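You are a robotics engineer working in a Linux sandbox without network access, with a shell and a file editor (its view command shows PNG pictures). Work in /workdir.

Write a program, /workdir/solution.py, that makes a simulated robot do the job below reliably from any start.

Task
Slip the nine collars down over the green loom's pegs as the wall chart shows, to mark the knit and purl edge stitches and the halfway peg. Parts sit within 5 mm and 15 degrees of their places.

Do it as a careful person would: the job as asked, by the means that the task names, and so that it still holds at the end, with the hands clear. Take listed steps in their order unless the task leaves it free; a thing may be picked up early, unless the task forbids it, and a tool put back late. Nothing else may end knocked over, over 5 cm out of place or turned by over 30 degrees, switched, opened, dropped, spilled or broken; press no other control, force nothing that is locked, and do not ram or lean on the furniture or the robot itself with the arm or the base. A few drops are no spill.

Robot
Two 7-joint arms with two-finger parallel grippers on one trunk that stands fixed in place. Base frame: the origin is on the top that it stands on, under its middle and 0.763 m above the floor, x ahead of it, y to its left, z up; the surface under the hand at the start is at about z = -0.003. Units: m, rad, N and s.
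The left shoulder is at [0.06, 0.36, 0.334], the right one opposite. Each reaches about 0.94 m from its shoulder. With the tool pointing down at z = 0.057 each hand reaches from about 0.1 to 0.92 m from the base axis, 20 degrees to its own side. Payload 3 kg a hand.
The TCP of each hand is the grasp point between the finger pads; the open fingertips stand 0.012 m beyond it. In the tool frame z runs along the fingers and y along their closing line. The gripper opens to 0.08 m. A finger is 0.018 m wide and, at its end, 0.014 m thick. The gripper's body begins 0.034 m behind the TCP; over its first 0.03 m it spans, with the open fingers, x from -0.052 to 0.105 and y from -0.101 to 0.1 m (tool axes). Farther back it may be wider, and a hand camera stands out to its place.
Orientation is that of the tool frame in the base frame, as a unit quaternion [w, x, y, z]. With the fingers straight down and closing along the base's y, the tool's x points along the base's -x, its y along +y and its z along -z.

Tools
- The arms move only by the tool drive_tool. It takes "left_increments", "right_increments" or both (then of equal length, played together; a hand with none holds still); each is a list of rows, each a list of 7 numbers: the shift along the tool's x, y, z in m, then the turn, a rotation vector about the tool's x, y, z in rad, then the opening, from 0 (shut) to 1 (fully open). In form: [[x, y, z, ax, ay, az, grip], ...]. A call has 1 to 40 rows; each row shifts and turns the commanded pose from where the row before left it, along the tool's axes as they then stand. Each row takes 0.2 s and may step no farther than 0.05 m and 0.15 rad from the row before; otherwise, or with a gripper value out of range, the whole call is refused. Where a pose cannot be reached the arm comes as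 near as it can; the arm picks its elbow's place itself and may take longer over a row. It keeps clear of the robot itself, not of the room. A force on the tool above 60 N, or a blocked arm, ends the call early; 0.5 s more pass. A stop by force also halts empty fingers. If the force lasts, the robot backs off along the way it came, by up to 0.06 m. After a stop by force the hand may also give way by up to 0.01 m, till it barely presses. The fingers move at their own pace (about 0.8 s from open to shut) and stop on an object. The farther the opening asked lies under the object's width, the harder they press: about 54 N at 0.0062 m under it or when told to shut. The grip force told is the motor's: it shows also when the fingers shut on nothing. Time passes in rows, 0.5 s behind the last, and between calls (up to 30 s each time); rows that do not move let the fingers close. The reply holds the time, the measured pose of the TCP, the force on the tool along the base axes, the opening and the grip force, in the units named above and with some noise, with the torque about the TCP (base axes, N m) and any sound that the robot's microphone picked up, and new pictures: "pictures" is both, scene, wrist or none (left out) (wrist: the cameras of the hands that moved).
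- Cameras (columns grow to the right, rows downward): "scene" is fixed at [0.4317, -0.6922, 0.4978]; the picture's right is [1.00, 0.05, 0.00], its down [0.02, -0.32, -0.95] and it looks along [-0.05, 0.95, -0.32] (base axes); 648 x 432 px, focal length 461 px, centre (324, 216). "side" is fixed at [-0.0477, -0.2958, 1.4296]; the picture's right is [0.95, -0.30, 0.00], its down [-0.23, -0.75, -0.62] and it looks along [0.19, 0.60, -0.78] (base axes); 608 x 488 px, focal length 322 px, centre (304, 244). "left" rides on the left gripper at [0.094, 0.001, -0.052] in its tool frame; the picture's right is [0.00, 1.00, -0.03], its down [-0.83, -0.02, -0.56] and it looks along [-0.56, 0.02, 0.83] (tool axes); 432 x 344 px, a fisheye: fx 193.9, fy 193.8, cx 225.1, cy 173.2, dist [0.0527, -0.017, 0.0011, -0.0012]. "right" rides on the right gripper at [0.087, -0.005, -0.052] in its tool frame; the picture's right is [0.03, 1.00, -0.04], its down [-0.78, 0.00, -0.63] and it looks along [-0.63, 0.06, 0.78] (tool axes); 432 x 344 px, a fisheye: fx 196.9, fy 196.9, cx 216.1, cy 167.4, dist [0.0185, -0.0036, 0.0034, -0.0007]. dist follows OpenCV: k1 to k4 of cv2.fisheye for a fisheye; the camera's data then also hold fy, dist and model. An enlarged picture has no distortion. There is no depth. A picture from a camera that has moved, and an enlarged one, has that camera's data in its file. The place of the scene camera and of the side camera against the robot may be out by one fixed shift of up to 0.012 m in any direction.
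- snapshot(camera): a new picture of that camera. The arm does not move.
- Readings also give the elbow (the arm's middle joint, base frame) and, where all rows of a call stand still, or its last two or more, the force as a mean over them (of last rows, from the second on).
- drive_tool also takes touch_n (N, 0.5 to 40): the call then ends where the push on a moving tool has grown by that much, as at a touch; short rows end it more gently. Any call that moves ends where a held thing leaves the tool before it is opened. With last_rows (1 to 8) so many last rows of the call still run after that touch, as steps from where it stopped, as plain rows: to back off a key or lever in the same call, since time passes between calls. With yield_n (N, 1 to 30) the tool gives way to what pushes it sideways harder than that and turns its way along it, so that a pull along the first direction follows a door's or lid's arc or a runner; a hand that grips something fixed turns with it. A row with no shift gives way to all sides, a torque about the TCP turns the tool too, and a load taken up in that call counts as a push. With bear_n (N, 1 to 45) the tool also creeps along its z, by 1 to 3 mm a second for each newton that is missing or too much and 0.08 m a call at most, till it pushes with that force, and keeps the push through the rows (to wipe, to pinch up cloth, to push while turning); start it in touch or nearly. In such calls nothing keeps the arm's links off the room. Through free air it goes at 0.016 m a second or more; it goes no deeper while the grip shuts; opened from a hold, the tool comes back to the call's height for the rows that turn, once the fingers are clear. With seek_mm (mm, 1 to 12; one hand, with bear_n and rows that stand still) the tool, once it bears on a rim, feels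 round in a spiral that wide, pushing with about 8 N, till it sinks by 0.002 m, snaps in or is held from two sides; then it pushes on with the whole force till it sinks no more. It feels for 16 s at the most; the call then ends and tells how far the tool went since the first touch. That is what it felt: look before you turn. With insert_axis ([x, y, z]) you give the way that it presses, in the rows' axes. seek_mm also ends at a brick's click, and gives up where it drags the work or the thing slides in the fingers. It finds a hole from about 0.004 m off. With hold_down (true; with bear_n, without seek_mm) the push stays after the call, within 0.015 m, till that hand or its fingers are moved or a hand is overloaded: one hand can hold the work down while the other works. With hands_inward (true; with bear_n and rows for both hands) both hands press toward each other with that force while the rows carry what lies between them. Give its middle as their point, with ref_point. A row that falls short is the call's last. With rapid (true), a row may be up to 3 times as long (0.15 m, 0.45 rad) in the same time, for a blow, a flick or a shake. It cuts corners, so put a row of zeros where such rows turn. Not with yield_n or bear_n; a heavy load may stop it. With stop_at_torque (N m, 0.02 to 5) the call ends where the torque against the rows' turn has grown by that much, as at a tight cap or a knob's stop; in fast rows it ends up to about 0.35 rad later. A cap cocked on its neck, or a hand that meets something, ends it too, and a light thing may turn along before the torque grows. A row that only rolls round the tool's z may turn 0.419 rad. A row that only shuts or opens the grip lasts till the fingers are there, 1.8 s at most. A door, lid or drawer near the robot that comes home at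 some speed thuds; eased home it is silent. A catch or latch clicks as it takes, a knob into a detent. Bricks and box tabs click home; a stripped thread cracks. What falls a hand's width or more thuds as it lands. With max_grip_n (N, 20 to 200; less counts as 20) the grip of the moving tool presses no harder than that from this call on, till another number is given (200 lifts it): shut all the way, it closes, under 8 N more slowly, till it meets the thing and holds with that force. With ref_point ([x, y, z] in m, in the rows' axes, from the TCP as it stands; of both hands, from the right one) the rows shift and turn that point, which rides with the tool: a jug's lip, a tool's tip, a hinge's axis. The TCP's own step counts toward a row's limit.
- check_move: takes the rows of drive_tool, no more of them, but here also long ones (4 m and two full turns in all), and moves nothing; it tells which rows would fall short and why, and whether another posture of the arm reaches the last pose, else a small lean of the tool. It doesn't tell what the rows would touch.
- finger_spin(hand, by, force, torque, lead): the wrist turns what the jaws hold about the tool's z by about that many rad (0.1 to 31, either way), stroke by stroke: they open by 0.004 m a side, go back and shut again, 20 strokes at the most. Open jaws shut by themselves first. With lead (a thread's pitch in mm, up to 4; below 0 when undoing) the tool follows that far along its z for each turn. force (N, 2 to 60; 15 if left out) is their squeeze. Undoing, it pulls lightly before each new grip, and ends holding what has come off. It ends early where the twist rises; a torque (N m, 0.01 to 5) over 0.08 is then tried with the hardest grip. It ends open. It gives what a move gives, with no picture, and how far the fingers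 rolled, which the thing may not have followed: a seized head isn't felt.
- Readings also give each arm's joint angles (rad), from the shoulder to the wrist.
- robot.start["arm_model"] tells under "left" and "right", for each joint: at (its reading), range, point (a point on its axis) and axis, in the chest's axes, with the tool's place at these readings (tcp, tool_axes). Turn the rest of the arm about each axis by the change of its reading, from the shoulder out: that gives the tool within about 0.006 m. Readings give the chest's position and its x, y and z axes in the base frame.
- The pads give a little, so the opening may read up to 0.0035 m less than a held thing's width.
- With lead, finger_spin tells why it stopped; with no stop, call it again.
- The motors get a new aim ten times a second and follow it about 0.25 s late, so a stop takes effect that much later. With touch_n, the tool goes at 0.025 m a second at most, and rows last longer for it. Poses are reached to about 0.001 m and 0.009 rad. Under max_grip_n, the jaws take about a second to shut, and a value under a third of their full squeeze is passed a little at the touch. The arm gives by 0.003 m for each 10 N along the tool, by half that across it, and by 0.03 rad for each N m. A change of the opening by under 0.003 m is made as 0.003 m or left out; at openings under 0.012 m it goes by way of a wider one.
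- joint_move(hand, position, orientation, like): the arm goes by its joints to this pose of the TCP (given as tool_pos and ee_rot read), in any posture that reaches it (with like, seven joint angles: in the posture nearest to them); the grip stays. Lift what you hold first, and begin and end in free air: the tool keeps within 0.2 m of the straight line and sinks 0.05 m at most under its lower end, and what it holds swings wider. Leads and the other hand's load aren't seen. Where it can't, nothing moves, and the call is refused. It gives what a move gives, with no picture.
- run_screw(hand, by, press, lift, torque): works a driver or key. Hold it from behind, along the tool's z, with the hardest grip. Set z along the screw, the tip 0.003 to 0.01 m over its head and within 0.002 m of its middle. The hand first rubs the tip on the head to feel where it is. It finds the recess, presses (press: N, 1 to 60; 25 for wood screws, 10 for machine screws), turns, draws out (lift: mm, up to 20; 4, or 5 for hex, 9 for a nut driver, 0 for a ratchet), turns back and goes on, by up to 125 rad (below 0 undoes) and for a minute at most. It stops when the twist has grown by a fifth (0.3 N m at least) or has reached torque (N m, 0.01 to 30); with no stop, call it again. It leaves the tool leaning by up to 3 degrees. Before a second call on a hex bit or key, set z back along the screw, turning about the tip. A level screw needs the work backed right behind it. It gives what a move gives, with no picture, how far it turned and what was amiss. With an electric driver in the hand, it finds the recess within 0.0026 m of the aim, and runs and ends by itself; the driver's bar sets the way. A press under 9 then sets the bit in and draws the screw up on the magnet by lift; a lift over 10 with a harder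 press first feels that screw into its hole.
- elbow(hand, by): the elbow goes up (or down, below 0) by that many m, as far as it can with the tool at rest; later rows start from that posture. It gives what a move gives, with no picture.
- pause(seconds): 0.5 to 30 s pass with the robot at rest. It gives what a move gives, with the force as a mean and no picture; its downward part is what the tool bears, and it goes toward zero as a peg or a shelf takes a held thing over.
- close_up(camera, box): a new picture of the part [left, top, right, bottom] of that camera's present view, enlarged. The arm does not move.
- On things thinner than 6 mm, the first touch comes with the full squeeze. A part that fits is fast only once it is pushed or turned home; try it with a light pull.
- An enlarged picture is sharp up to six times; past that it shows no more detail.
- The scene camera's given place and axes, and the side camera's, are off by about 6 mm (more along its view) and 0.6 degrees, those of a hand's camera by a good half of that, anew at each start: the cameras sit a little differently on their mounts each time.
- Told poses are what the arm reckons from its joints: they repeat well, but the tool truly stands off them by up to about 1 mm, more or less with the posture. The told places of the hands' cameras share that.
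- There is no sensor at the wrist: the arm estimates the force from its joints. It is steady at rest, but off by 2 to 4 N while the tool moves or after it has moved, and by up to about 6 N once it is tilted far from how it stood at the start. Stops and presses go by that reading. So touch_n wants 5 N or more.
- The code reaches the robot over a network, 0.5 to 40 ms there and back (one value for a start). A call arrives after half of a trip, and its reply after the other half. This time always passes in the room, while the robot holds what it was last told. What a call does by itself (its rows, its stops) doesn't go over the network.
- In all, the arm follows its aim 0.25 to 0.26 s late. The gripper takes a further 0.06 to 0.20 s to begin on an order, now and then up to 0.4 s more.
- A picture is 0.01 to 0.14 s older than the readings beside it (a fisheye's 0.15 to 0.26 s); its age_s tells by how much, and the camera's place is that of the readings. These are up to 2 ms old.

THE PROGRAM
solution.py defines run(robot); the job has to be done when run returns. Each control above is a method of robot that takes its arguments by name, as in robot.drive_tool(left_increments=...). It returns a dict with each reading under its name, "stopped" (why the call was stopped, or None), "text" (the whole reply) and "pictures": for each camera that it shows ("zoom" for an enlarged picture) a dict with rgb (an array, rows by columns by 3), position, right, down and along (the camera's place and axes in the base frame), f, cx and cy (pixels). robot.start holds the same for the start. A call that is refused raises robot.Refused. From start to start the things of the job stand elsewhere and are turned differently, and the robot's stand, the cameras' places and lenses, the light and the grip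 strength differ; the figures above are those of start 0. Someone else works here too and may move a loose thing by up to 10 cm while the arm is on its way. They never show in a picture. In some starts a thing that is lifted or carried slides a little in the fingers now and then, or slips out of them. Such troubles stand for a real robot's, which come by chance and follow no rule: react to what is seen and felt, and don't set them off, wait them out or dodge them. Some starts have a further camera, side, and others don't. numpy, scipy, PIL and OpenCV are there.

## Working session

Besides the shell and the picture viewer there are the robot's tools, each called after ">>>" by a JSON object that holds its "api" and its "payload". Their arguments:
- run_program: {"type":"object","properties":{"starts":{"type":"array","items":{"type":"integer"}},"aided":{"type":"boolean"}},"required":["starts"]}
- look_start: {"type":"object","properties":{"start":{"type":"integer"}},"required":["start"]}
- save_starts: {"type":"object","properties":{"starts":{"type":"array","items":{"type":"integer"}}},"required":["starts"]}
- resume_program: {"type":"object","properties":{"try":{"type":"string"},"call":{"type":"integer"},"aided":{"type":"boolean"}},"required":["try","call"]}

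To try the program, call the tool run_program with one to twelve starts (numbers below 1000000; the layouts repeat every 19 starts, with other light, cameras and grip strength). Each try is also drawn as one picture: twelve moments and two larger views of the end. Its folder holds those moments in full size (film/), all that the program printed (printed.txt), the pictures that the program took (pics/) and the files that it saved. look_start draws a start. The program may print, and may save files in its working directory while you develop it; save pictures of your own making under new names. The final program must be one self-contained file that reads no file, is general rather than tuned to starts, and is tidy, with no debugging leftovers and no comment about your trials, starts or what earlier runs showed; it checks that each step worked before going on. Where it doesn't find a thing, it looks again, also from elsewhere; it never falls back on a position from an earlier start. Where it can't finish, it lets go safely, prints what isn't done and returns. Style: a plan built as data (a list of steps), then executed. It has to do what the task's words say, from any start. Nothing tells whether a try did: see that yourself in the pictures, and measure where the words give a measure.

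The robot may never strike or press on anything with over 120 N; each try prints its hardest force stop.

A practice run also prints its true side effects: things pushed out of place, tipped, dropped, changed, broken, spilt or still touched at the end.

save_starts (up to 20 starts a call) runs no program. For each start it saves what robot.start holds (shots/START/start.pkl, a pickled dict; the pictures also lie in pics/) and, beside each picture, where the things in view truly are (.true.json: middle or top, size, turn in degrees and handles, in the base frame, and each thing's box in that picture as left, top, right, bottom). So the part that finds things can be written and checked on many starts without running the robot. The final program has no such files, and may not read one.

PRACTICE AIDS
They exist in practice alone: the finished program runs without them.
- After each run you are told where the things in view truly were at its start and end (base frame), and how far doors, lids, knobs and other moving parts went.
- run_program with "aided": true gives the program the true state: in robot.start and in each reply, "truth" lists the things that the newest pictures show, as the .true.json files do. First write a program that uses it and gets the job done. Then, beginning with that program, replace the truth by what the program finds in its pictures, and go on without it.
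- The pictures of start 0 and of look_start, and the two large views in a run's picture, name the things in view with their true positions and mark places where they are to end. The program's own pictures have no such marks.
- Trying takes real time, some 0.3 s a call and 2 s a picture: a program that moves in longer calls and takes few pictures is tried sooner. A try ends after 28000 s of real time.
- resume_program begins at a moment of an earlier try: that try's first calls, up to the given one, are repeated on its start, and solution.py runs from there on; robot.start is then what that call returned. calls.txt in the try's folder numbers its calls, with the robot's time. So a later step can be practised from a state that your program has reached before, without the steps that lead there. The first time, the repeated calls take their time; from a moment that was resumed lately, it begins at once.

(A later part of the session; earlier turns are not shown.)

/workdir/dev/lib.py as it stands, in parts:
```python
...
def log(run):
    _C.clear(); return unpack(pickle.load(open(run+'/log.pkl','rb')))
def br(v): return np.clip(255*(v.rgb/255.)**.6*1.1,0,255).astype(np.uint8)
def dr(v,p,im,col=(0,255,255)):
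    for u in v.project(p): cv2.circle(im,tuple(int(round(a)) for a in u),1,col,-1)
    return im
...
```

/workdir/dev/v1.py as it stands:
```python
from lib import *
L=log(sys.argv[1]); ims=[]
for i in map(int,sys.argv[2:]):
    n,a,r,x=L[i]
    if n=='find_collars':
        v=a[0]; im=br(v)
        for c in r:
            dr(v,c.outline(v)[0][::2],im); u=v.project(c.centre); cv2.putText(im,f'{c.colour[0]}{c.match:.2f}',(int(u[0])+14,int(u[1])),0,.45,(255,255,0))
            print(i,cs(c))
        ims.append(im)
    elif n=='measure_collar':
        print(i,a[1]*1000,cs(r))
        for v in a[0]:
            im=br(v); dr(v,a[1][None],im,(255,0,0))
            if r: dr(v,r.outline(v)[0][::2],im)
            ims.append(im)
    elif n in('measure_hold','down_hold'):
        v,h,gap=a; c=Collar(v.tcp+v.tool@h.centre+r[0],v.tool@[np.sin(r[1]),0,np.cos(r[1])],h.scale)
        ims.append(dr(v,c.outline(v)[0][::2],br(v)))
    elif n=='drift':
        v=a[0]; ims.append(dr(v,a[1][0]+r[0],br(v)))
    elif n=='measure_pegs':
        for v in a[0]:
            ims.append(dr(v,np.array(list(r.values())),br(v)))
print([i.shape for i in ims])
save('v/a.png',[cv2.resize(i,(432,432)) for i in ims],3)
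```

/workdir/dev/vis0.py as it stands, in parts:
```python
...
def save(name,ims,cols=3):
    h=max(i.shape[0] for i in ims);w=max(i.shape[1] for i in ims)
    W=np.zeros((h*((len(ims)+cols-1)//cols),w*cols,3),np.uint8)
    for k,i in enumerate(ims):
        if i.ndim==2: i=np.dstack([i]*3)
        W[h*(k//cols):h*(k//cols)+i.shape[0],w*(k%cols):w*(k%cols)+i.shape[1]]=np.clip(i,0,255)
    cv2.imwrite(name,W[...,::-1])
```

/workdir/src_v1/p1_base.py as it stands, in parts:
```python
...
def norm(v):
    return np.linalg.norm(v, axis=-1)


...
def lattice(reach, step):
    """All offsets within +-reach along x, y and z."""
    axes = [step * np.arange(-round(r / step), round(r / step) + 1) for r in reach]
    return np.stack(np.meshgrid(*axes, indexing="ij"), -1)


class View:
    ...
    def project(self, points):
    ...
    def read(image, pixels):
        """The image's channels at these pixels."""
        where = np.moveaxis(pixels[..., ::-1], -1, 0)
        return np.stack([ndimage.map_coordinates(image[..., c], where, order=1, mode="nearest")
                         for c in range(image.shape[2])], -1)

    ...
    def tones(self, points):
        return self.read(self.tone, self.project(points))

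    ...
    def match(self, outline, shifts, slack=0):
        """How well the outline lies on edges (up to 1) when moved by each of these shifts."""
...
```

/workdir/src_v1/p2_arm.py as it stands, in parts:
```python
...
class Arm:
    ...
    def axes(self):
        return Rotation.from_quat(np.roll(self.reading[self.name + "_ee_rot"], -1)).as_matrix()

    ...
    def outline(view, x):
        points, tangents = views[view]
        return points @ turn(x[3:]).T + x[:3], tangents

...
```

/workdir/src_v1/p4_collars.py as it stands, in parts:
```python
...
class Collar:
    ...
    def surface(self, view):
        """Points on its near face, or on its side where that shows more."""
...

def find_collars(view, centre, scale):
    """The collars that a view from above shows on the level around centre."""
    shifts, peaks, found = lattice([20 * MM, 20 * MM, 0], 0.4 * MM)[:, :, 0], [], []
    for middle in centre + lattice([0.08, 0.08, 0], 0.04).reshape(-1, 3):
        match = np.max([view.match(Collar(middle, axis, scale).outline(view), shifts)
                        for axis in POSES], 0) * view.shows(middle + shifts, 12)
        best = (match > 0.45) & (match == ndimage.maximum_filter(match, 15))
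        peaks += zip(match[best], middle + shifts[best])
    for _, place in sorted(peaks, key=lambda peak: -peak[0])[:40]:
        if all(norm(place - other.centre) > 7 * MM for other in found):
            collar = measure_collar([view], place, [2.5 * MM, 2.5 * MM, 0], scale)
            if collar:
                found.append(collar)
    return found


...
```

>>> {"api": "resume_program", "payload": {"try": "034_start109", "call": 347}}

```text
start 109: the program ran to its end; ended at 423 s after 21 calls; force stops 0; side effects: the hand isn't clear of collar; picture: runs/037_start109/film.png
truly, at the start (base frame, m): serpentine knitting loom middle [0.434, 0.25, 0.015], turned -103.0 degrees; knit peg collar middle [0.231, 0.163, 0.002], turned 83.0 degrees; purl peg collar middle [0.297, 0.121, 0.013], turned -53.0 degrees; knit peg collar middle [0.31, 0.177, 0.013], turned -31.0 degrees; purl peg collar middle [0.321, 0.219, 0.013], turned 22.0 degrees; knit peg collar middle [0.269, 0.125, 0.013], turned -136.0 degrees; purl peg collar middle [0.23, 0.087, 0.002], turned 8.0 degrees; knit peg collar middle [0.282, 0.219, 0.013], turned 171.0 degrees; purl peg collar middle [0.249, 0.233, 0.002], turned 128.0 degrees; halfway peg collar middle [0.276, 0.19, 0.013], turned -180.0 degrees; crochet hook middle [0.617, 0.079, 0.002], turned -99.0 degrees; crochet hook middle [0.656, 0.066, 0.003], turned -107.0 degrees; hook pot middle [0.75, 0.115, 0.048], turned -97.0 degrees; bead jar lid middle [0.695, -0.136, 0.088], turned -105.0 degrees; notions dish middle [0.726, -0.009, 0.014], turned -129.0 degrees; pencil middle [0.714, 0.213, 0.002], turned -3.0 degrees
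truly, at the end (base frame, m): serpentine knitting loom middle [0.433, 0.248, 0.015], turned -103.0 degrees; knit peg collar middle [0.364, 0.167, 0.013], turned 179.0 degrees; purl peg collar middle [0.362, 0.15, 0.013], turned -75.0 degrees; knit peg collar middle [0.399, 0.205, 0.012], turned 40.0 degrees; purl peg collar middle [0.391, 0.219, 0.012], turned 53.0 degrees; knit peg collar middle [0.392, 0.174, 0.013], turned -144.0 degrees; purl peg collar middle [0.367, 0.183, 0.014], turned 35.0 degrees; knit peg collar middle [0.371, 0.199, 0.013], turned 178.0 degrees; purl peg collar middle [0.395, 0.189, 0.012], turned -150.0 degrees; halfway peg collar middle [0.277, 0.19, 0.013], turned -179.0 degrees; collar stand middle [0.292, 0.187, 0.009], turned -101.0 degrees; crochet hook middle [0.617, 0.079, 0.002], turned -99.0 degrees; lamp remote middle [0.522, -0.095, 0.005], turned -167.0 degrees; knitted swatch middle [0.279, -0.188, 0.003], its own corners [[0.2, -0.073, 0.003], [0.159, -0.254, 0.004], [0.352, -0.298, 0.003], [0.393, -0.116, 0.003]], 100% lying open; crochet hook middle [0.656, 0.066, 0.003], turned -107.0 degrees; pencil middle [0.714, 0.213, 0.002], turned -3.0 degrees
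start 400.3 [277.2 190.2  23. ] [0.1, -0.6, 0.1] 0.014 0.1 
shut 401.7 [277.2 190.2  23.1] [0.0, -0.3, 0.4] 0.0088 4.3 
   402.9 [277.2 190.2  23.1] [0.2, -0.3, 0.5] 0.0088 4.1 
open 404.2 [277.2 190.2  23. ] [0.0, -0.4, 0.1] 0.0139 0.1 
shut 405.5 [277.2 190.2  23. ] [0.2, -0.3, 0.3] 0.0086 5.1 
   406.8 [277.2 190.2  23. ] [0.1, -0.4, 0.5] 0.0086 4.9 
open 408.1 [277.2 190.2  23. ] [0.1, -0.5, 0.3] 0.0137 0.1 
shut 409.4 [277.2 190.2  23. ] [0.0, -0.2, 0.4] 0.0085 5.7 
   410.6 [277.2 190.2  23. ] [0.0, -0.3, 0.5] 0.0085 6.9 
open 411.9 [277.2 190.2  23. ] [0.0, -0.4, 0.4] 0.0135 0.2 
shut 412.9 [277.3 190.2  23. ] [0.0, -0.3, 0.4] 0.0085 29.2 stopped in row 3 (right hand): the held thing left the tool; the commanded pose is now the
   414.1 [277.2 190.2  23.2] [0.6, -0.5, -0.1] 0.0074 30.3 
open 415.3 [277.2 190.2  23.2] [0.5, -0.1, -0.2] 0.0137 0.1 
shut 417.0 [277.3 190.3  23.2] [0.3, -0.2, -0.3] 0.0083 24.2 stopped in row 3 (right hand): the held thing left the tool; the commanded pose is now the
   418.2 [277.4 190.6  23.9] [0.3, -1.2, 1.8] 0.0095 14.8 
open 419.3 [277.2 190.4  23.1] [0.5, -0.2, -0.3] 0.014 0.0 
shut 420.6 [277.2 190.4  23.1] [0.4, -0.1, 0.0] 0.0088 4.1 
   421.8 [277.3 190.4  23.1] [0.5, -0.2, -0.1] 0.0088 4.2 
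open 423.1 [277.3 190.4  23.1] [0.7, -0.2, -0.2] 0.0139 0.1
```

```bash
cd /workdir && cp runs/037_start109/mine.png v/a.png; python3 dev/brief.py runs/03[012]* | grep -oE "g[0-9.]+:[0-9.]+/[0-9]+!?" | python3 -c "
import sys,re,collections
R=[]
for l in sys.stdin:
    m=re.match(r'g([\d.]+):([\d.]+)/(\d+)(!?)',l); R.append((float(m[1]),float(m[2]),int(m[3]),m[4]))
print(len(R))
print(sorted(collections.Counter(round(b-a,1) for a,b,c,d in R).items()))
print(sorted(collections.Counter(c for a,b,c,d in R).items()))
print([r for r in R if r[3] or r[2]>6])
"; cat > solution.py <<'E'
import numpy as np, cv2
def s(r):
    st=r.get("stopped") or ""
    return f'{r["right_finger_gap"]*1000:.1f}/{r["right_gripper_force"]:.0f}'+("L" if "left the" in st else "F"+st.split("limit at ")[1][:3] if "limit at" in st else "")
def run(robot):
    row=lambda g:[0]*6+[g/80]
    def cyc(tag,wide,g,n,**k):
        out=[]
        for i in range(n):
            t=robot.pause(seconds=.5)["time_s"] if 0 else 0
            a=robot.drive_tool(right_increments=[row(g)]*3,**k); b=robot.pause(seconds=.5)
            out.append(s(a)+">"+s(b))
            robot.drive_tool(right_increments=[row(17.2)]*3,**k)
            if wide<17: c=robot.drive_tool(right_increments=[row(wide)]*3,**k); out[-1]+="("+s(c)[:4]+")"
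        print(tag,*out)
    cyc("A",15.2,9.65,10)
    cyc("B",17.2,9.65,10)
    cyc("C",15.2,9.65,10,max_grip_n=20)
    cyc("D",17.2,9.65,10,max_grip_n=20)
E
```

```text
213
[(-2.5, 1), (-1.9, 2), (-1.8, 1), (-1.5, 1), (-1.3, 1), (-0.5, 2), (-0.4, 4), (-0.3, 7), (-0.2, 4), (-0.1, 10), (0.0, 18), (0.1, 20), (0.2, 37), (0.3, 32), (0.4, 27), (0.5, 10), (0.6, 17), (0.7, 8), (0.8, 2), (1.0, 4), (1.1, 1), (1.2, 2), (1.4, 1), (1.5, 1)]
[(0, 4), (1, 42), (2, 86), (3, 47), (4, 13), (5, 5), (6, 1), (7, 1), (12, 1), (17, 1), (18, 4), (19, 1), (20, 1), (23, 2), (24, 1), (25, 2), (31, 1)]
[(11.2, 11.4, 0, '!'), (10.8, 10.4, 0, '!'), (11.0, 11.4, 0, '!'), (10.4, 10.4, 0, '!'), (10.8, 11.9, 17, ''), (10.8, 11.8, 18, ''), (10.9, 11.9, 12, ''), (10.9, 11.1, 31, ''), (10.3, 7.8, 23, '!'), (10.3, 10.6, 23, ''), (9.5, 8.2, 18, ''), (9.5, 7.7, 18, '!'), (9.2, 7.7, 18, ''), (10.5, 11.0, 24, ''), (10.5, 11.9, 7, ''), (9.8, 7.9, 19, '!'), (9.5, 7.6, 20, '!'), (11.0, 11.2, 25, ''), (11.0, 11.2, 25, '')]
```

View /workdir/v/a.png

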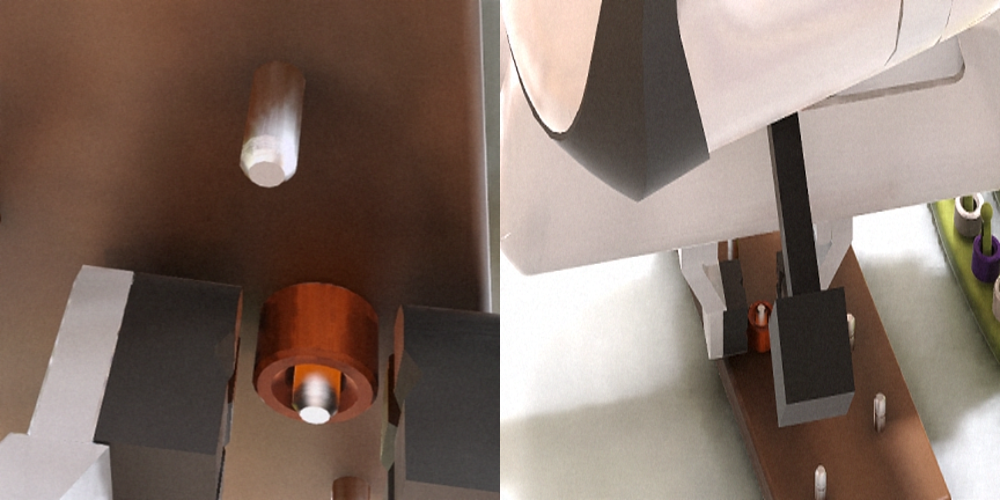

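>>> {"api": "resume_program", "payload": {"try": "034_start109", "call": 347}}

```text
start 109: the program ran to its end; ended at 582 s after 140 calls; force stops 1, the hardest at 105 N; side effects: the hand isn't clear of collar; picture: runs/038_start109/film.png
truly, at the start (base frame, m): serpentine knitting loom middle [0.434, 0.25, 0.015], turned -103.0 degrees; knit peg collar middle [0.231, 0.163, 0.002], turned 83.0 degrees; purl peg collar middle [0.297, 0.121, 0.013], turned -53.0 degrees; knit peg collar middle [0.31, 0.177, 0.013], turned -31.0 degrees; purl peg collar middle [0.321, 0.219, 0.013], turned 22.0 degrees; knit peg collar middle [0.269, 0.125, 0.013], turned -136.0 degrees; purl peg collar middle [0.23, 0.087, 0.002], turned 8.0 degrees; knit peg collar middle [0.282, 0.219, 0.013], turned 171.0 degrees; purl peg collar middle [0.249, 0.233, 0.002], turned 128.0 degrees; halfway peg collar middle [0.276, 0.19, 0.013], turned -180.0 degrees; crochet hook middle [0.617, 0.079, 0.002], turned -99.0 degrees; crochet hook middle [0.656, 0.066, 0.003], turned -107.0 degrees; hook pot middle [0.75, 0.115, 0.048], turned -97.0 degrees; bead jar lid middle [0.695, -0.136, 0.088], turned -105.0 degrees; notions dish middle [0.726, -0.009, 0.014], turned -129.0 degrees; pencil middle [0.714, 0.213, 0.002], turned -3.0 degrees
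truly, at the end (base frame, m): serpentine knitting loom middle [0.433, 0.248, 0.015], turned -103.0 degrees; knit peg collar middle [0.364, 0.167, 0.013], turned 179.0 degrees; purl peg collar middle [0.362, 0.15, 0.013], turned -75.0 degrees; knit peg collar middle [0.399, 0.205, 0.012], turned 40.0 degrees; purl peg collar middle [0.391, 0.219, 0.012], turned 53.0 degrees; knit peg collar middle [0.392, 0.174, 0.013], turned -144.0 degrees; purl peg collar middle [0.367, 0.183, 0.014], turned 35.0 degrees; knit peg collar middle [0.371, 0.199, 0.013], turned 178.0 degrees; purl peg collar middle [0.395, 0.189, 0.012], turned -150.0 degrees; halfway peg collar middle [0.277, 0.19, 0.013], turned -179.0 degrees; collar stand middle [0.292, 0.188, 0.009], turned -101.0 degrees; crochet hook middle [0.617, 0.079, 0.002], turned -99.0 degrees; lamp remote middle [0.522, -0.095, 0.005], turned -167.0 degrees; knitted swatch middle [0.279, -0.188, 0.003], its own corners [[0.2, -0.073, 0.003], [0.159, -0.254, 0.004], [0.352, -0.298, 0.003], [0.393, -0.116, 0.003]], 100% lying open; crochet hook middle [0.656, 0.066, 0.003], turned -107.0 degrees; pencil middle [0.714, 0.213, 0.002], turned -3.0 degrees
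A 8.6/25F105>9.4/2(14.4) 9.4/2>9.4/2(14.2) 9.5/1>9.5/2(14.6) 9.5/2>9.5/2(14.6) 9.5/2>9.5/2(14.6) 9.4/3>9.4/2(14.4) 9.2/3>9.2/3(14.2) 9.7/2>9.7/1(16.7) 9.7/1>9.7/2(16.7) 9.7/2>9.7/1(16.7)
B 9.7/2>9.7/1 9.9/2>9.9/2 9.2/54>9.2/54 9.9/3>9.5/1 9.5/2>9.5/2 9.4/3>9.4/2 9.4/3>9.4/3 7.7/60>9.2/60 9.5/2>9.5/3 9.4/2>9.4/2
C 7.9/21>9.9/2(16.9) 10.8/0>9.4/2(14.4) 11.3/0>11.3/0(14.2) 10.6/0>10.6/0(16.7) 10.6/0>10.6/0(16.7) 11.2/0>11.2/0(14.6) 11.3/0>11.3/0(14.4) 11.3/0>10.8/0(16.7) 8.3/23>9.7/2(14.8) 9.4/3>9.4/3(14.2)
D 13.9/1>11.0/0 9.7/2>9.7/1 10.6/0>10.6/0 11.3/0>7.7/20 11.2/0>11.2/0 7.9/20>9.7/2 9.7/2>9.7/2 9.4/3>9.4/3 11.2/0>9.4/3 11.2/0>7.4/43
```

```bash
cd /workdir && cat > solution.py <<'E'
import numpy as np, cv2
def s(r):
    st=r.get("stopped") or ""
    return f'{r["right_finger_gap"]*1000:.1f}/{r["right_gripper_force"]:.1f}'+("L" if "left the" in st else "F"+st.split("limit at ")[1][:3] if "limit at" in st else "")
def run(robot):
    row=lambda g:[0]*6+[g/80]
    robot.drive_tool(right_increments=[row(20)]*2)
    def cyc(tag,wide,g,n,rows=None):
        out=[]
        for i in range(n):
            robot.drive_tool(right_increments=[row(wide)]*2)
            a=robot.drive_tool(right_increments=rows or [row(g)]*3)
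            out.append(s(a))
        print(tag,wide,g,*out)
    cyc("A",15.2,9.3,24)
    cyc("A",15.2,9.65,24)
    cyc("A",15.2,9.9,24)
    cyc("A",15.2,10.15,24)
    cyc("R",15.2,9.65,12,[row(g) for g in np.linspace(15.2,9.65,12)[1:]]+[row(9.65)]*2)
E
```

```text
(no output)
```

>>> {"api": "resume_program", "payload": {"try": "034_start109", "call": 347}}

```text
start 109: the program ran to its end; ended at 703 s after 217 calls; force stops 0; side effects: collar is still touched; picture: runs/039_start109/film.png
truly, at the start (base frame, m): serpentine knitting loom middle [0.434, 0.25, 0.015], turned -103.0 degrees; knit peg collar middle [0.231, 0.163, 0.002], turned 83.0 degrees; purl peg collar middle [0.297, 0.121, 0.013], turned -53.0 degrees; knit peg collar middle [0.31, 0.177, 0.013], turned -31.0 degrees; purl peg collar middle [0.321, 0.219, 0.013], turned 22.0 degrees; knit peg collar middle [0.269, 0.125, 0.013], turned -136.0 degrees; purl peg collar middle [0.23, 0.087, 0.002], turned 8.0 degrees; knit peg collar middle [0.282, 0.219, 0.013], turned 171.0 degrees; purl peg collar middle [0.249, 0.233, 0.002], turned 128.0 degrees; halfway peg collar middle [0.276, 0.19, 0.013], turned -180.0 degrees; crochet hook middle [0.617, 0.079, 0.002], turned -99.0 degrees; crochet hook middle [0.656, 0.066, 0.003], turned -107.0 degrees; hook pot middle [0.75, 0.115, 0.048], turned -97.0 degrees; bead jar lid middle [0.695, -0.136, 0.088], turned -105.0 degrees; notions dish middle [0.726, -0.009, 0.014], turned -129.0 degrees; pencil middle [0.714, 0.213, 0.002], turned -3.0 degrees
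truly, at the end (base frame, m): serpentine knitting loom middle [0.433, 0.248, 0.015], turned -103.0 degrees; knit peg collar middle [0.364, 0.167, 0.013], turned 179.0 degrees; purl peg collar middle [0.362, 0.15, 0.013], turned -75.0 degrees; knit peg collar middle [0.399, 0.205, 0.012], turned 40.0 degrees; purl peg collar middle [0.391, 0.219, 0.012], turned 53.0 degrees; knit peg collar middle [0.392, 0.174, 0.013], turned -144.0 degrees; purl peg collar middle [0.367, 0.183, 0.014], turned 35.0 degrees; knit peg collar middle [0.371, 0.199, 0.013], turned 178.0 degrees; purl peg collar middle [0.395, 0.189, 0.012], turned -150.0 degrees; halfway peg collar middle [0.277, 0.19, 0.013], turned -179.0 degrees; collar stand middle [0.292, 0.188, 0.009], turned -101.0 degrees; crochet hook middle [0.617, 0.079, 0.002], turned -99.0 degrees; lamp remote middle [0.522, -0.095, 0.005], turned -167.0 degrees; knitted swatch middle [0.279, -0.188, 0.003], its own corners [[0.2, -0.073, 0.003], [0.159, -0.254, 0.004], [0.352, -0.298, 0.003], [0.393, -0.116, 0.003]], 100% lying open; crochet hook middle [0.656, 0.066, 0.003], turned -107.0 degrees; pencil middle [0.714, 0.213, 0.002], turned -3.0 degrees
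A 15.2 9.3 9.4/2.8L 9.4/3.4L 9.4/2.6 9.2/2.9 9.4/2.6L 9.2/3.1 9.2/3.5 9.4/2.7L 9.4/3.2L 9.2/3.1 8.5/26.7 9.4/2.2L 9.2/3.2 9.0/3.2 9.2/2.9 9.0/3.0 9.5/2.5 9.4/2.2L 9.4/2.5 9.2/3.3 9.5/1.4 9.5/2.0 9.4/2.2 9.4/2.9L
A 15.2 9.65 9.5/1.5 9.4/2.4 9.4/3.1 12.4/0.0 9.4/2.8 9.5/2.8 9.5/1.5 9.4/2.6 9.2/2.5 9.5/3.0 9.9/3.5 9.5/2.4 9.5/2.9 9.4/2.8 10.3/0.0 9.4/1.9 9.2/3.1 9.7/2.9 10.1/2.5 9.5/1.9 9.5/2.6 9.5/2.1 9.5/3.0 9.5/3.7
A 15.2 9.9 9.7/3.7 9.9/3.1 10.3/2.6 10.3/0.0 10.3/0.1 10.3/0.6 10.4/0.0 10.4/0.0 10.4/0.0 10.4/0.1 10.4/0.0 10.4/0.1 10.4/0.1 10.4/0.1 10.4/0.1 10.4/0.0 10.4/0.0 10.4/0.1 10.4/0.1 10.4/0.1 10.4/0.1 10.4/0.1 10.4/0.1 10.4/0.1
A 15.2 10.15 10.4/0.1 10.4/0.1 10.4/0.1 10.4/0.0 10.4/0.1 10.4/0.1 10.4/0.0 10.4/0.1 10.4/0.0 10.4/0.0 10.4/0.0 10.4/0.1 10.4/0.2 10.4/0.0 10.4/0.2 10.4/0.0 10.4/0.0 10.4/0.2 10.4/0.0 10.4/0.1 10.4/0.0 10.4/0.1 10.4/0.1 10.4/0.1
R 15.2 9.65 10.4/0.1 10.4/0.0 10.6/0.0 10.6/0.1 10.6/0.1 10.6/0.0 10.1/1.8 8.8/25.5 9.5/1.7 10.4/0.0 9.7/2.0 9.9/2.0
```

```bash
cd /workdir && cat src/p*.py > solution.py && cat > dev/ph.py <<'E'
from lib import *
def ring(c,views):
    out=[]
    for v in views:
        own=np.median(v.tones(c.surface(v)),0)
        pts=arc(c.centre,1.75*COLLAR_R*c.scale,*v.axes[:2],np.arange(48)*np.pi/24)[0]
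        t=v.tones(pts); d=t-own
        red, blue = t[:, 0] - t[:, 1], t[:, 2] - t[:, 1]
        g=lattice([.022,.022,0],.001).reshape(-1,3); g=g[(norm(g)>.011)&(norm(g)<.022)]@v.axes+c.centre
        t=v.tones(g); red, blue = t[:, 0] - t[:, 1], t[:, 2] - t[:, 1]
        e=v.read(v.edges,v.project(g))[:,2]
        out.append([np.mean(norm(d)<.3),np.mean((blue>.25)&(blue>red)&(red>0)),np.sqrt(np.percentile(e,50))*100])
    return np.mean(out,0)
R=[];ims=[]
for run in sorted(glob.glob('runs/03[0-3]*')):
    if not glob.glob(run+'/log.pkl'): continue
    L=log(run)
    for i,(n,a,r,x) in enumerate(L):
        if n=='measure_collar' and r and not isinstance(r,str):
            q=ring(r,a[0]); R.append((r.match,*q))
            if r.match<.55 or q[1]>.15 or q[0]>.5:
                v=a[0][0]; u=v.project(r.centre).astype(int); im=dr(v,r.outline(v)[0][::4],br(v)); im=cv2.copyMakeBorder(im,120,120,120,120,0)[u[1]:u[1]+240,u[0]:u[0]+240]
                im=cv2.resize(im,(130,130),interpolation=cv2.INTER_AREA)
                cv2.putText(im,f'{run[5:8]}s{run.split("start")[1]} {i}',(2,10),0,.35,(255,255,0)); cv2.putText(im,f'{r.colour[0]}{r.match:.2f} {q[0]:.1f} {q[1]:.2f} {q[2]:.1f}',(2,124),0,.35,(255,0,0)); ims.append((r.match,im))
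R=np.array(R); print(len(R),len(ims)); print(np.percentile(R,[1,5,25,50,75,95,99],axis=0))
ims.sort(key=lambda a:a[0]); save('v/a.png',[i for _,i in ims[:63]],9)
E
python3 dev/ph.py
```

```text
351 61
[[0.35 0.   0.   0.62]
 [0.37 0.   0.   0.84]
 [0.64 0.   0.   1.15]
 [0.72 0.   0.   1.46]
 [0.8  0.   0.   2.16]
 [0.89 0.73 0.15 5.15]
 [0.92 0.91 0.67 5.66]]
```

View /workdir/v/a.png

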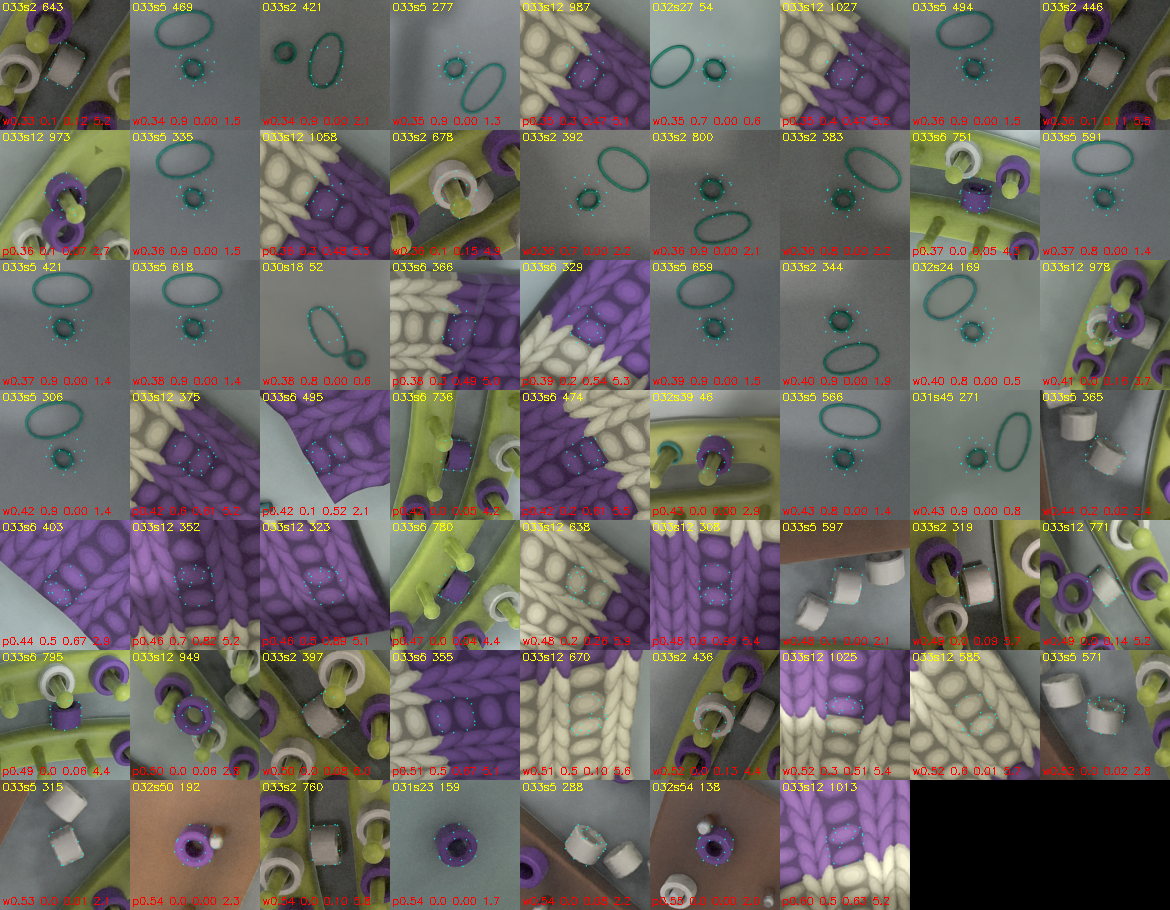

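```bash
cd /workdir && cat > dev/ph2.py <<'E'
from lib import *
def blend(c,v,thr):
    around=np.stack([arc(c.centre,k*COLLAR_R*c.scale,*v.axes[:2],CIRCLE)[0] for k in np.linspace(1.5,2.7,10)])
    unlike=norm(v.tones(around)-np.median(v.tones(c.surface(v)),0))
    return np.mean(unlike.min(0)<thr)
R=[];ims=[];W=[]
for run in sorted(glob.glob('runs/03[0-3]*')):
    if not glob.glob(run+'/log.pkl'): continue
    L=log(run)
    for i,(n,a,r,x) in enumerate(L):
        if n=='measure_collar' and r and not isinstance(r,str):
            q=[np.mean([blend(r,v,t) for v in a[0]]) for t in (.12,.2)]
            R.append((round(q[1],2),round(q[0],2),r.colour[0],round(r.match,2),run[6:8]+'s'+run.split('start')[1],i))
        if n=='find_collars':
            for c in r:
                v=a[0]; q=blend(c,v,.2); u=v.project(c.centre).astype(int)
                im=cv2.copyMakeBorder(br(v),30,30,30,30,0)[u[1]:u[1]+60,u[0]:u[0]+60].copy()
                cv2.putText(im,f'{q:.2f} {c.match:.2f}'.replace('0.','.'),(1,9),0,.33,(255,0,0)); W.append((q,im))
R.sort(); print(len(R)); print(*[' '.join(map(str,r))+' |' for r in R[-62:]])
W.sort(key=lambda a:a[0]); print(np.histogram([w[0] for w in W],np.linspace(0,1,11))[0])
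W=[w for w in W if .2<w[0] and w[1].shape==(60,60,3)]; W=W[::max(1,len(W)//170)]
save('v/a.png',[w[1] for w in W],19)
E
python3 dev/ph2.py
```

```text
351
0.1 0.06 w 0.53 33s5 315 | 0.1 0.06 w 0.59 30s17 111 | 0.1 0.08 w 0.6 33s5 670 | 0.1 0.1 p 0.65 33s8 513 | 0.1 0.1 p 0.68 33s8 459 | 0.1 0.1 w 0.58 33s5 346 | 0.1 0.1 w 0.59 33s5 512 | 0.1 0.1 w 0.66 33s5 639 | 0.12 0.06 w 0.5 33s2 397 | 0.12 0.08 p 0.74 33s8 498 | 0.12 0.08 w 0.36 33s2 678 | 0.12 0.1 p 0.61 33s8 474 | 0.15 0.0 w 0.66 31s33 55 | 0.15 0.02 p 0.36 33s12 973 | 0.15 0.04 w 0.64 31s45 278 | 0.15 0.06 w 0.81 32s47 238 | 0.15 0.1 w 0.61 33s5 427 | 0.15 0.12 w 0.54 33s2 760 | 0.17 0.12 w 0.49 33s2 319 | 0.19 0.17 w 0.66 33s5 450 | 0.21 0.1 w 0.36 33s2 446 | 0.21 0.12 w 0.33 33s2 643 | 0.21 0.21 w 0.48 33s5 597 | 0.23 0.17 w 0.44 33s5 365 | 0.31 0.1 w 0.66 33s3 238 | 0.4 0.29 w 0.4 32s24 169 | 0.42 0.35 p 0.42 33s6 495 | 0.46 0.4 w 0.52 33s12 1025 | 0.58 0.46 p 0.35 33s12 987 | 0.58 0.48 p 0.42 33s6 474 | 0.6 0.33 w 0.35 32s27 54 | 0.6 0.5 p 0.36 33s12 1058 | 0.62 0.44 p 0.39 33s6 329 | 0.62 0.46 p 0.35 33s12 1027 | 0.62 0.52 w 0.38 30s18 52 | 0.65 0.44 p 0.38 33s6 366 | 0.67 0.48 w 0.36 33s2 383 | 0.69 0.44 w 0.36 33s2 392 | 0.71 0.62 p 0.44 33s6 403 | 0.71 0.65 p 0.51 33s6 355 | 0.71 0.67 p 0.6 33s12 1013 | 0.73 0.27 w 0.37 33s5 421 | 0.73 0.5 w 0.48 33s12 638 | 0.77 0.38 w 0.37 33s5 591 | 0.77 0.65 w 0.35 33s5 277 | 0.77 0.69 p 0.46 33s12 323 | 0.77 0.73 p 0.42 33s12 375 | 0.79 0.23 w 0.43 31s45 271 | 0.79 0.31 w 0.39 33s5 659 | 0.79 0.46 w 0.43 33s5 566 | 0.79 0.52 w 0.36 33s5 335 | 0.83 0.31 w 0.38 33s5 618 | 0.83 0.4 w 0.42 33s5 306 | 0.83 0.42 w 0.36 33s5 494 | 0.83 0.73 w 0.4 33s2 344 | 0.85 0.44 w 0.34 33s5 469 | 0.9 0.88 p 0.46 33s12 352 | 0.92 0.69 w 0.36 33s2 800 | 0.92 0.77 w 0.51 33s12 670 | 0.92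 0.83 p 0.48 33s12 308 | 0.94 0.88 w 0.52 33s12 585 | 1.0 1.0 w 0.34 33s2 421 |
[1217  160  146   94   73   94   99  130   78  241]
```

View /workdir/v/a.png

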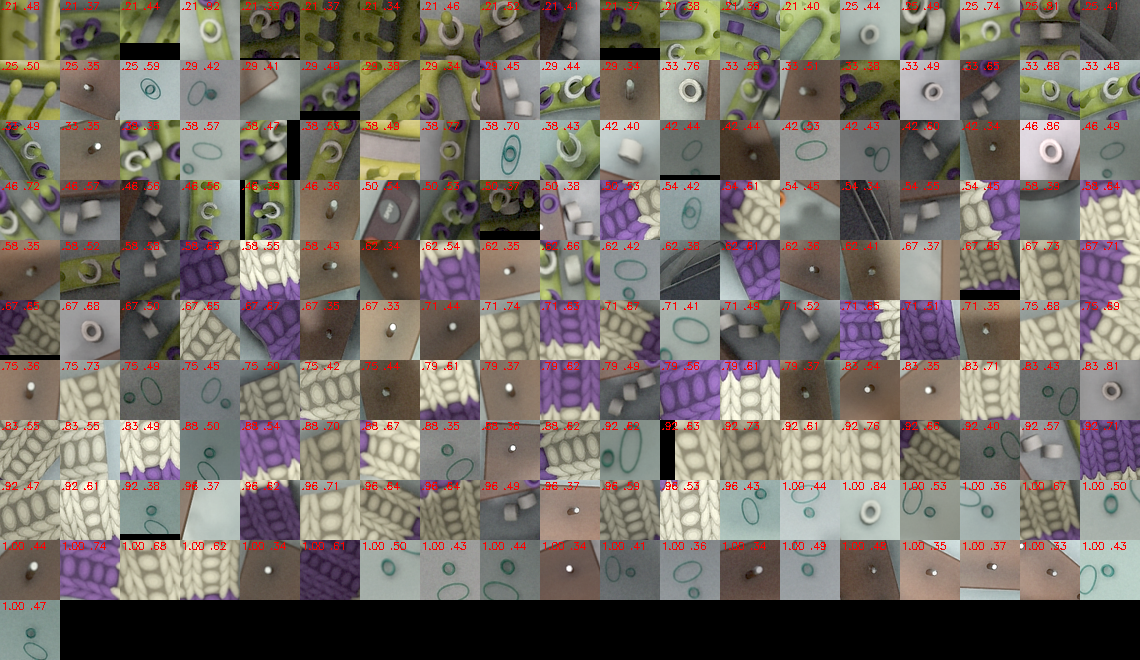

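```bash
cd /workdir && python3 dev/brief.py runs/033_start8 | cut -c1-170 | sed -n 12,45p; python3 - <<'E'
import sys; sys.path.insert(0,'dev')
from lib import *
for run in ('runs/033_start8','runs/032_start27'):
  L=log(run)
  for i,(n,a,r,x) in enumerate(L):
    if n=='stop' and 'limit' in r: print(run,i,a[1],a[2],r, [l for l in a[3].split('\n') if l.startswith(a[0]+'_ft')])
E
python3 dev/v1.py runs/033_start8 459 498
```

```text
169 w (230,-107,7) mer4.0 lo0.7,-0 g10.2:10.5/1 mh.5,.0,.97 >2 mh.7,.0,.87 dr0.4 lo0.6,-0/26N  3:0.4 
198 p (164,18,-6) mer2.0 lo0.5,1 g10.2:10.9/2 mh-.3,.0,.96 DROP [244.25   7.58] >3 [F] mh-3.6,.0,.38 DOWN0.0 lo0.4,-1 
210 survey 
234 p (286,-62,-5) mer4.0 lo0.1,-1 g10.2:10.9/2 mh.7,.1,.96 >3 mh.5,.1,.89 dr0.3 lo0.2,0/4N   (none265) 
275 w (222,11,6) mer3.8 lo0.5,-1 g10.2:10.9/2 mh-.1,.0,.96 >4 mh-.1,.1,.85 dr0.2 lo0.9,1/2N   
303 pL (302,23,-5) mer-0.7 lo0.0,1 g6.3:7.8/6! g11.8:11.7/0 g5.9:7.8/6! g11.8:11.7/0 g6.1:7.8/6! g11.8:11.7/0 g5.5:5.9/18 DOWN0.0 lo0.2,-1/18N 
322 pL (270,83,-4) mer3.9 lo0.2,-0 g10.2:10.1/2 DOWN0.84 lo1.0,0/2N 
335 pL (400,-18,-5) mer3.8 lo0.1,-1 g10.2:10.9/2 DOWN0.84 lo0.4,-0/2N 
348 p (415,-10,-6) mer4.0 lo0.2,-1 g10.2:10.5/3 mh.5,.0,.93 >134 mh.4,.1,.93 dr0.3 lo0.1,-0/5N   (none379) (none387) (none394) 
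402 w (203,4,5) mer-2.3 [F] lo0.3,10 STOP  the force on the tool c 
406 survey (none418) 
434 w (203,5,6) mer2.3 lo0.4,0 g10.2:10.5/2 mh-.1,.0,.98 >135 mh-.0,.1,.73 dr0.5 lo0.5,-0/4N  5:0.5 5:0.4 
461 p (247,7,-5) mer-5.3 [F] lo0.1,10 STOP  the force on the tool c 
465 survey 
485 p (247,7,-6) mer1.9 [F] lo0.8,8 STOP  the force on the tool c 
489 survey 
500 pL (245,23,-4) mer-11.9 [F] lo0.1,9 STOP  the force on the tool c 
504 survey 
524 p (247,7,-6) mer-0.4 [F] lo0.6,9 STOP  the force on the tool c 
528 survey 
550 w (165,-72,-5) mer2.1 lo0.4,-1 g10.2:10.9/2 mh.5,.1,.91 >137 mh.5,.1,.89 dr0.1 lo0.7,-0/4N  5:0.4 
576 oL (185,49,-4) mer-4.2 [F] lo0.3,9 STOP  the force on the tool c 
580 survey 
590 oL (185,49,-5) mer-6.9 [F] lo0.4,10 STOP  the force on the tool c 
594 survey 
604 oL (185,49,-5) mer-8.2 [F] lo0.2,9 STOP  the force on the tool c 
608 survey 
618 oL (185,49,-5) mer-9.5 [F] lo0.7,10 STOP  the force on the tool p 
622 survey 
635 survey 
649 survey 
663 survey 
runs/033_start8 621 (array([0.19, 0.05, 0.  ]), np.float64(-1.7305744461466668), 0.0) [0.19 0.05 0.01] stopped in row 21 (left hand): the force on the tool passed its limit at 60 N (the readings are from after the stop); the commanded pose is now the measured one ['left_ft_force: [1.8, 0.6, 1.5]']
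runs/032_start27 211 (array([0.16, 0.02, 0.  ]), np.float64(-3.0758259553514353), 0.0) [0.16 0.02 0.  ] stopped in row 10 (left hand): the force on the tool passed its limit at 60 N (the readings are from after the stop); the commanded pose is now the measured one ['left_ft_force: [0.5, 0.8, 1.0]']
459 [247.27   6.66  -5.26] p[247.    7.3  -5.3] t3 m0.68
498 [245.36  22.88  -6.3 ] p[245.4  23.3  -4.2] t81 m0.74
[(432, 432, 3), (432, 432, 3), (432, 432, 3), (432, 432, 3)]
```

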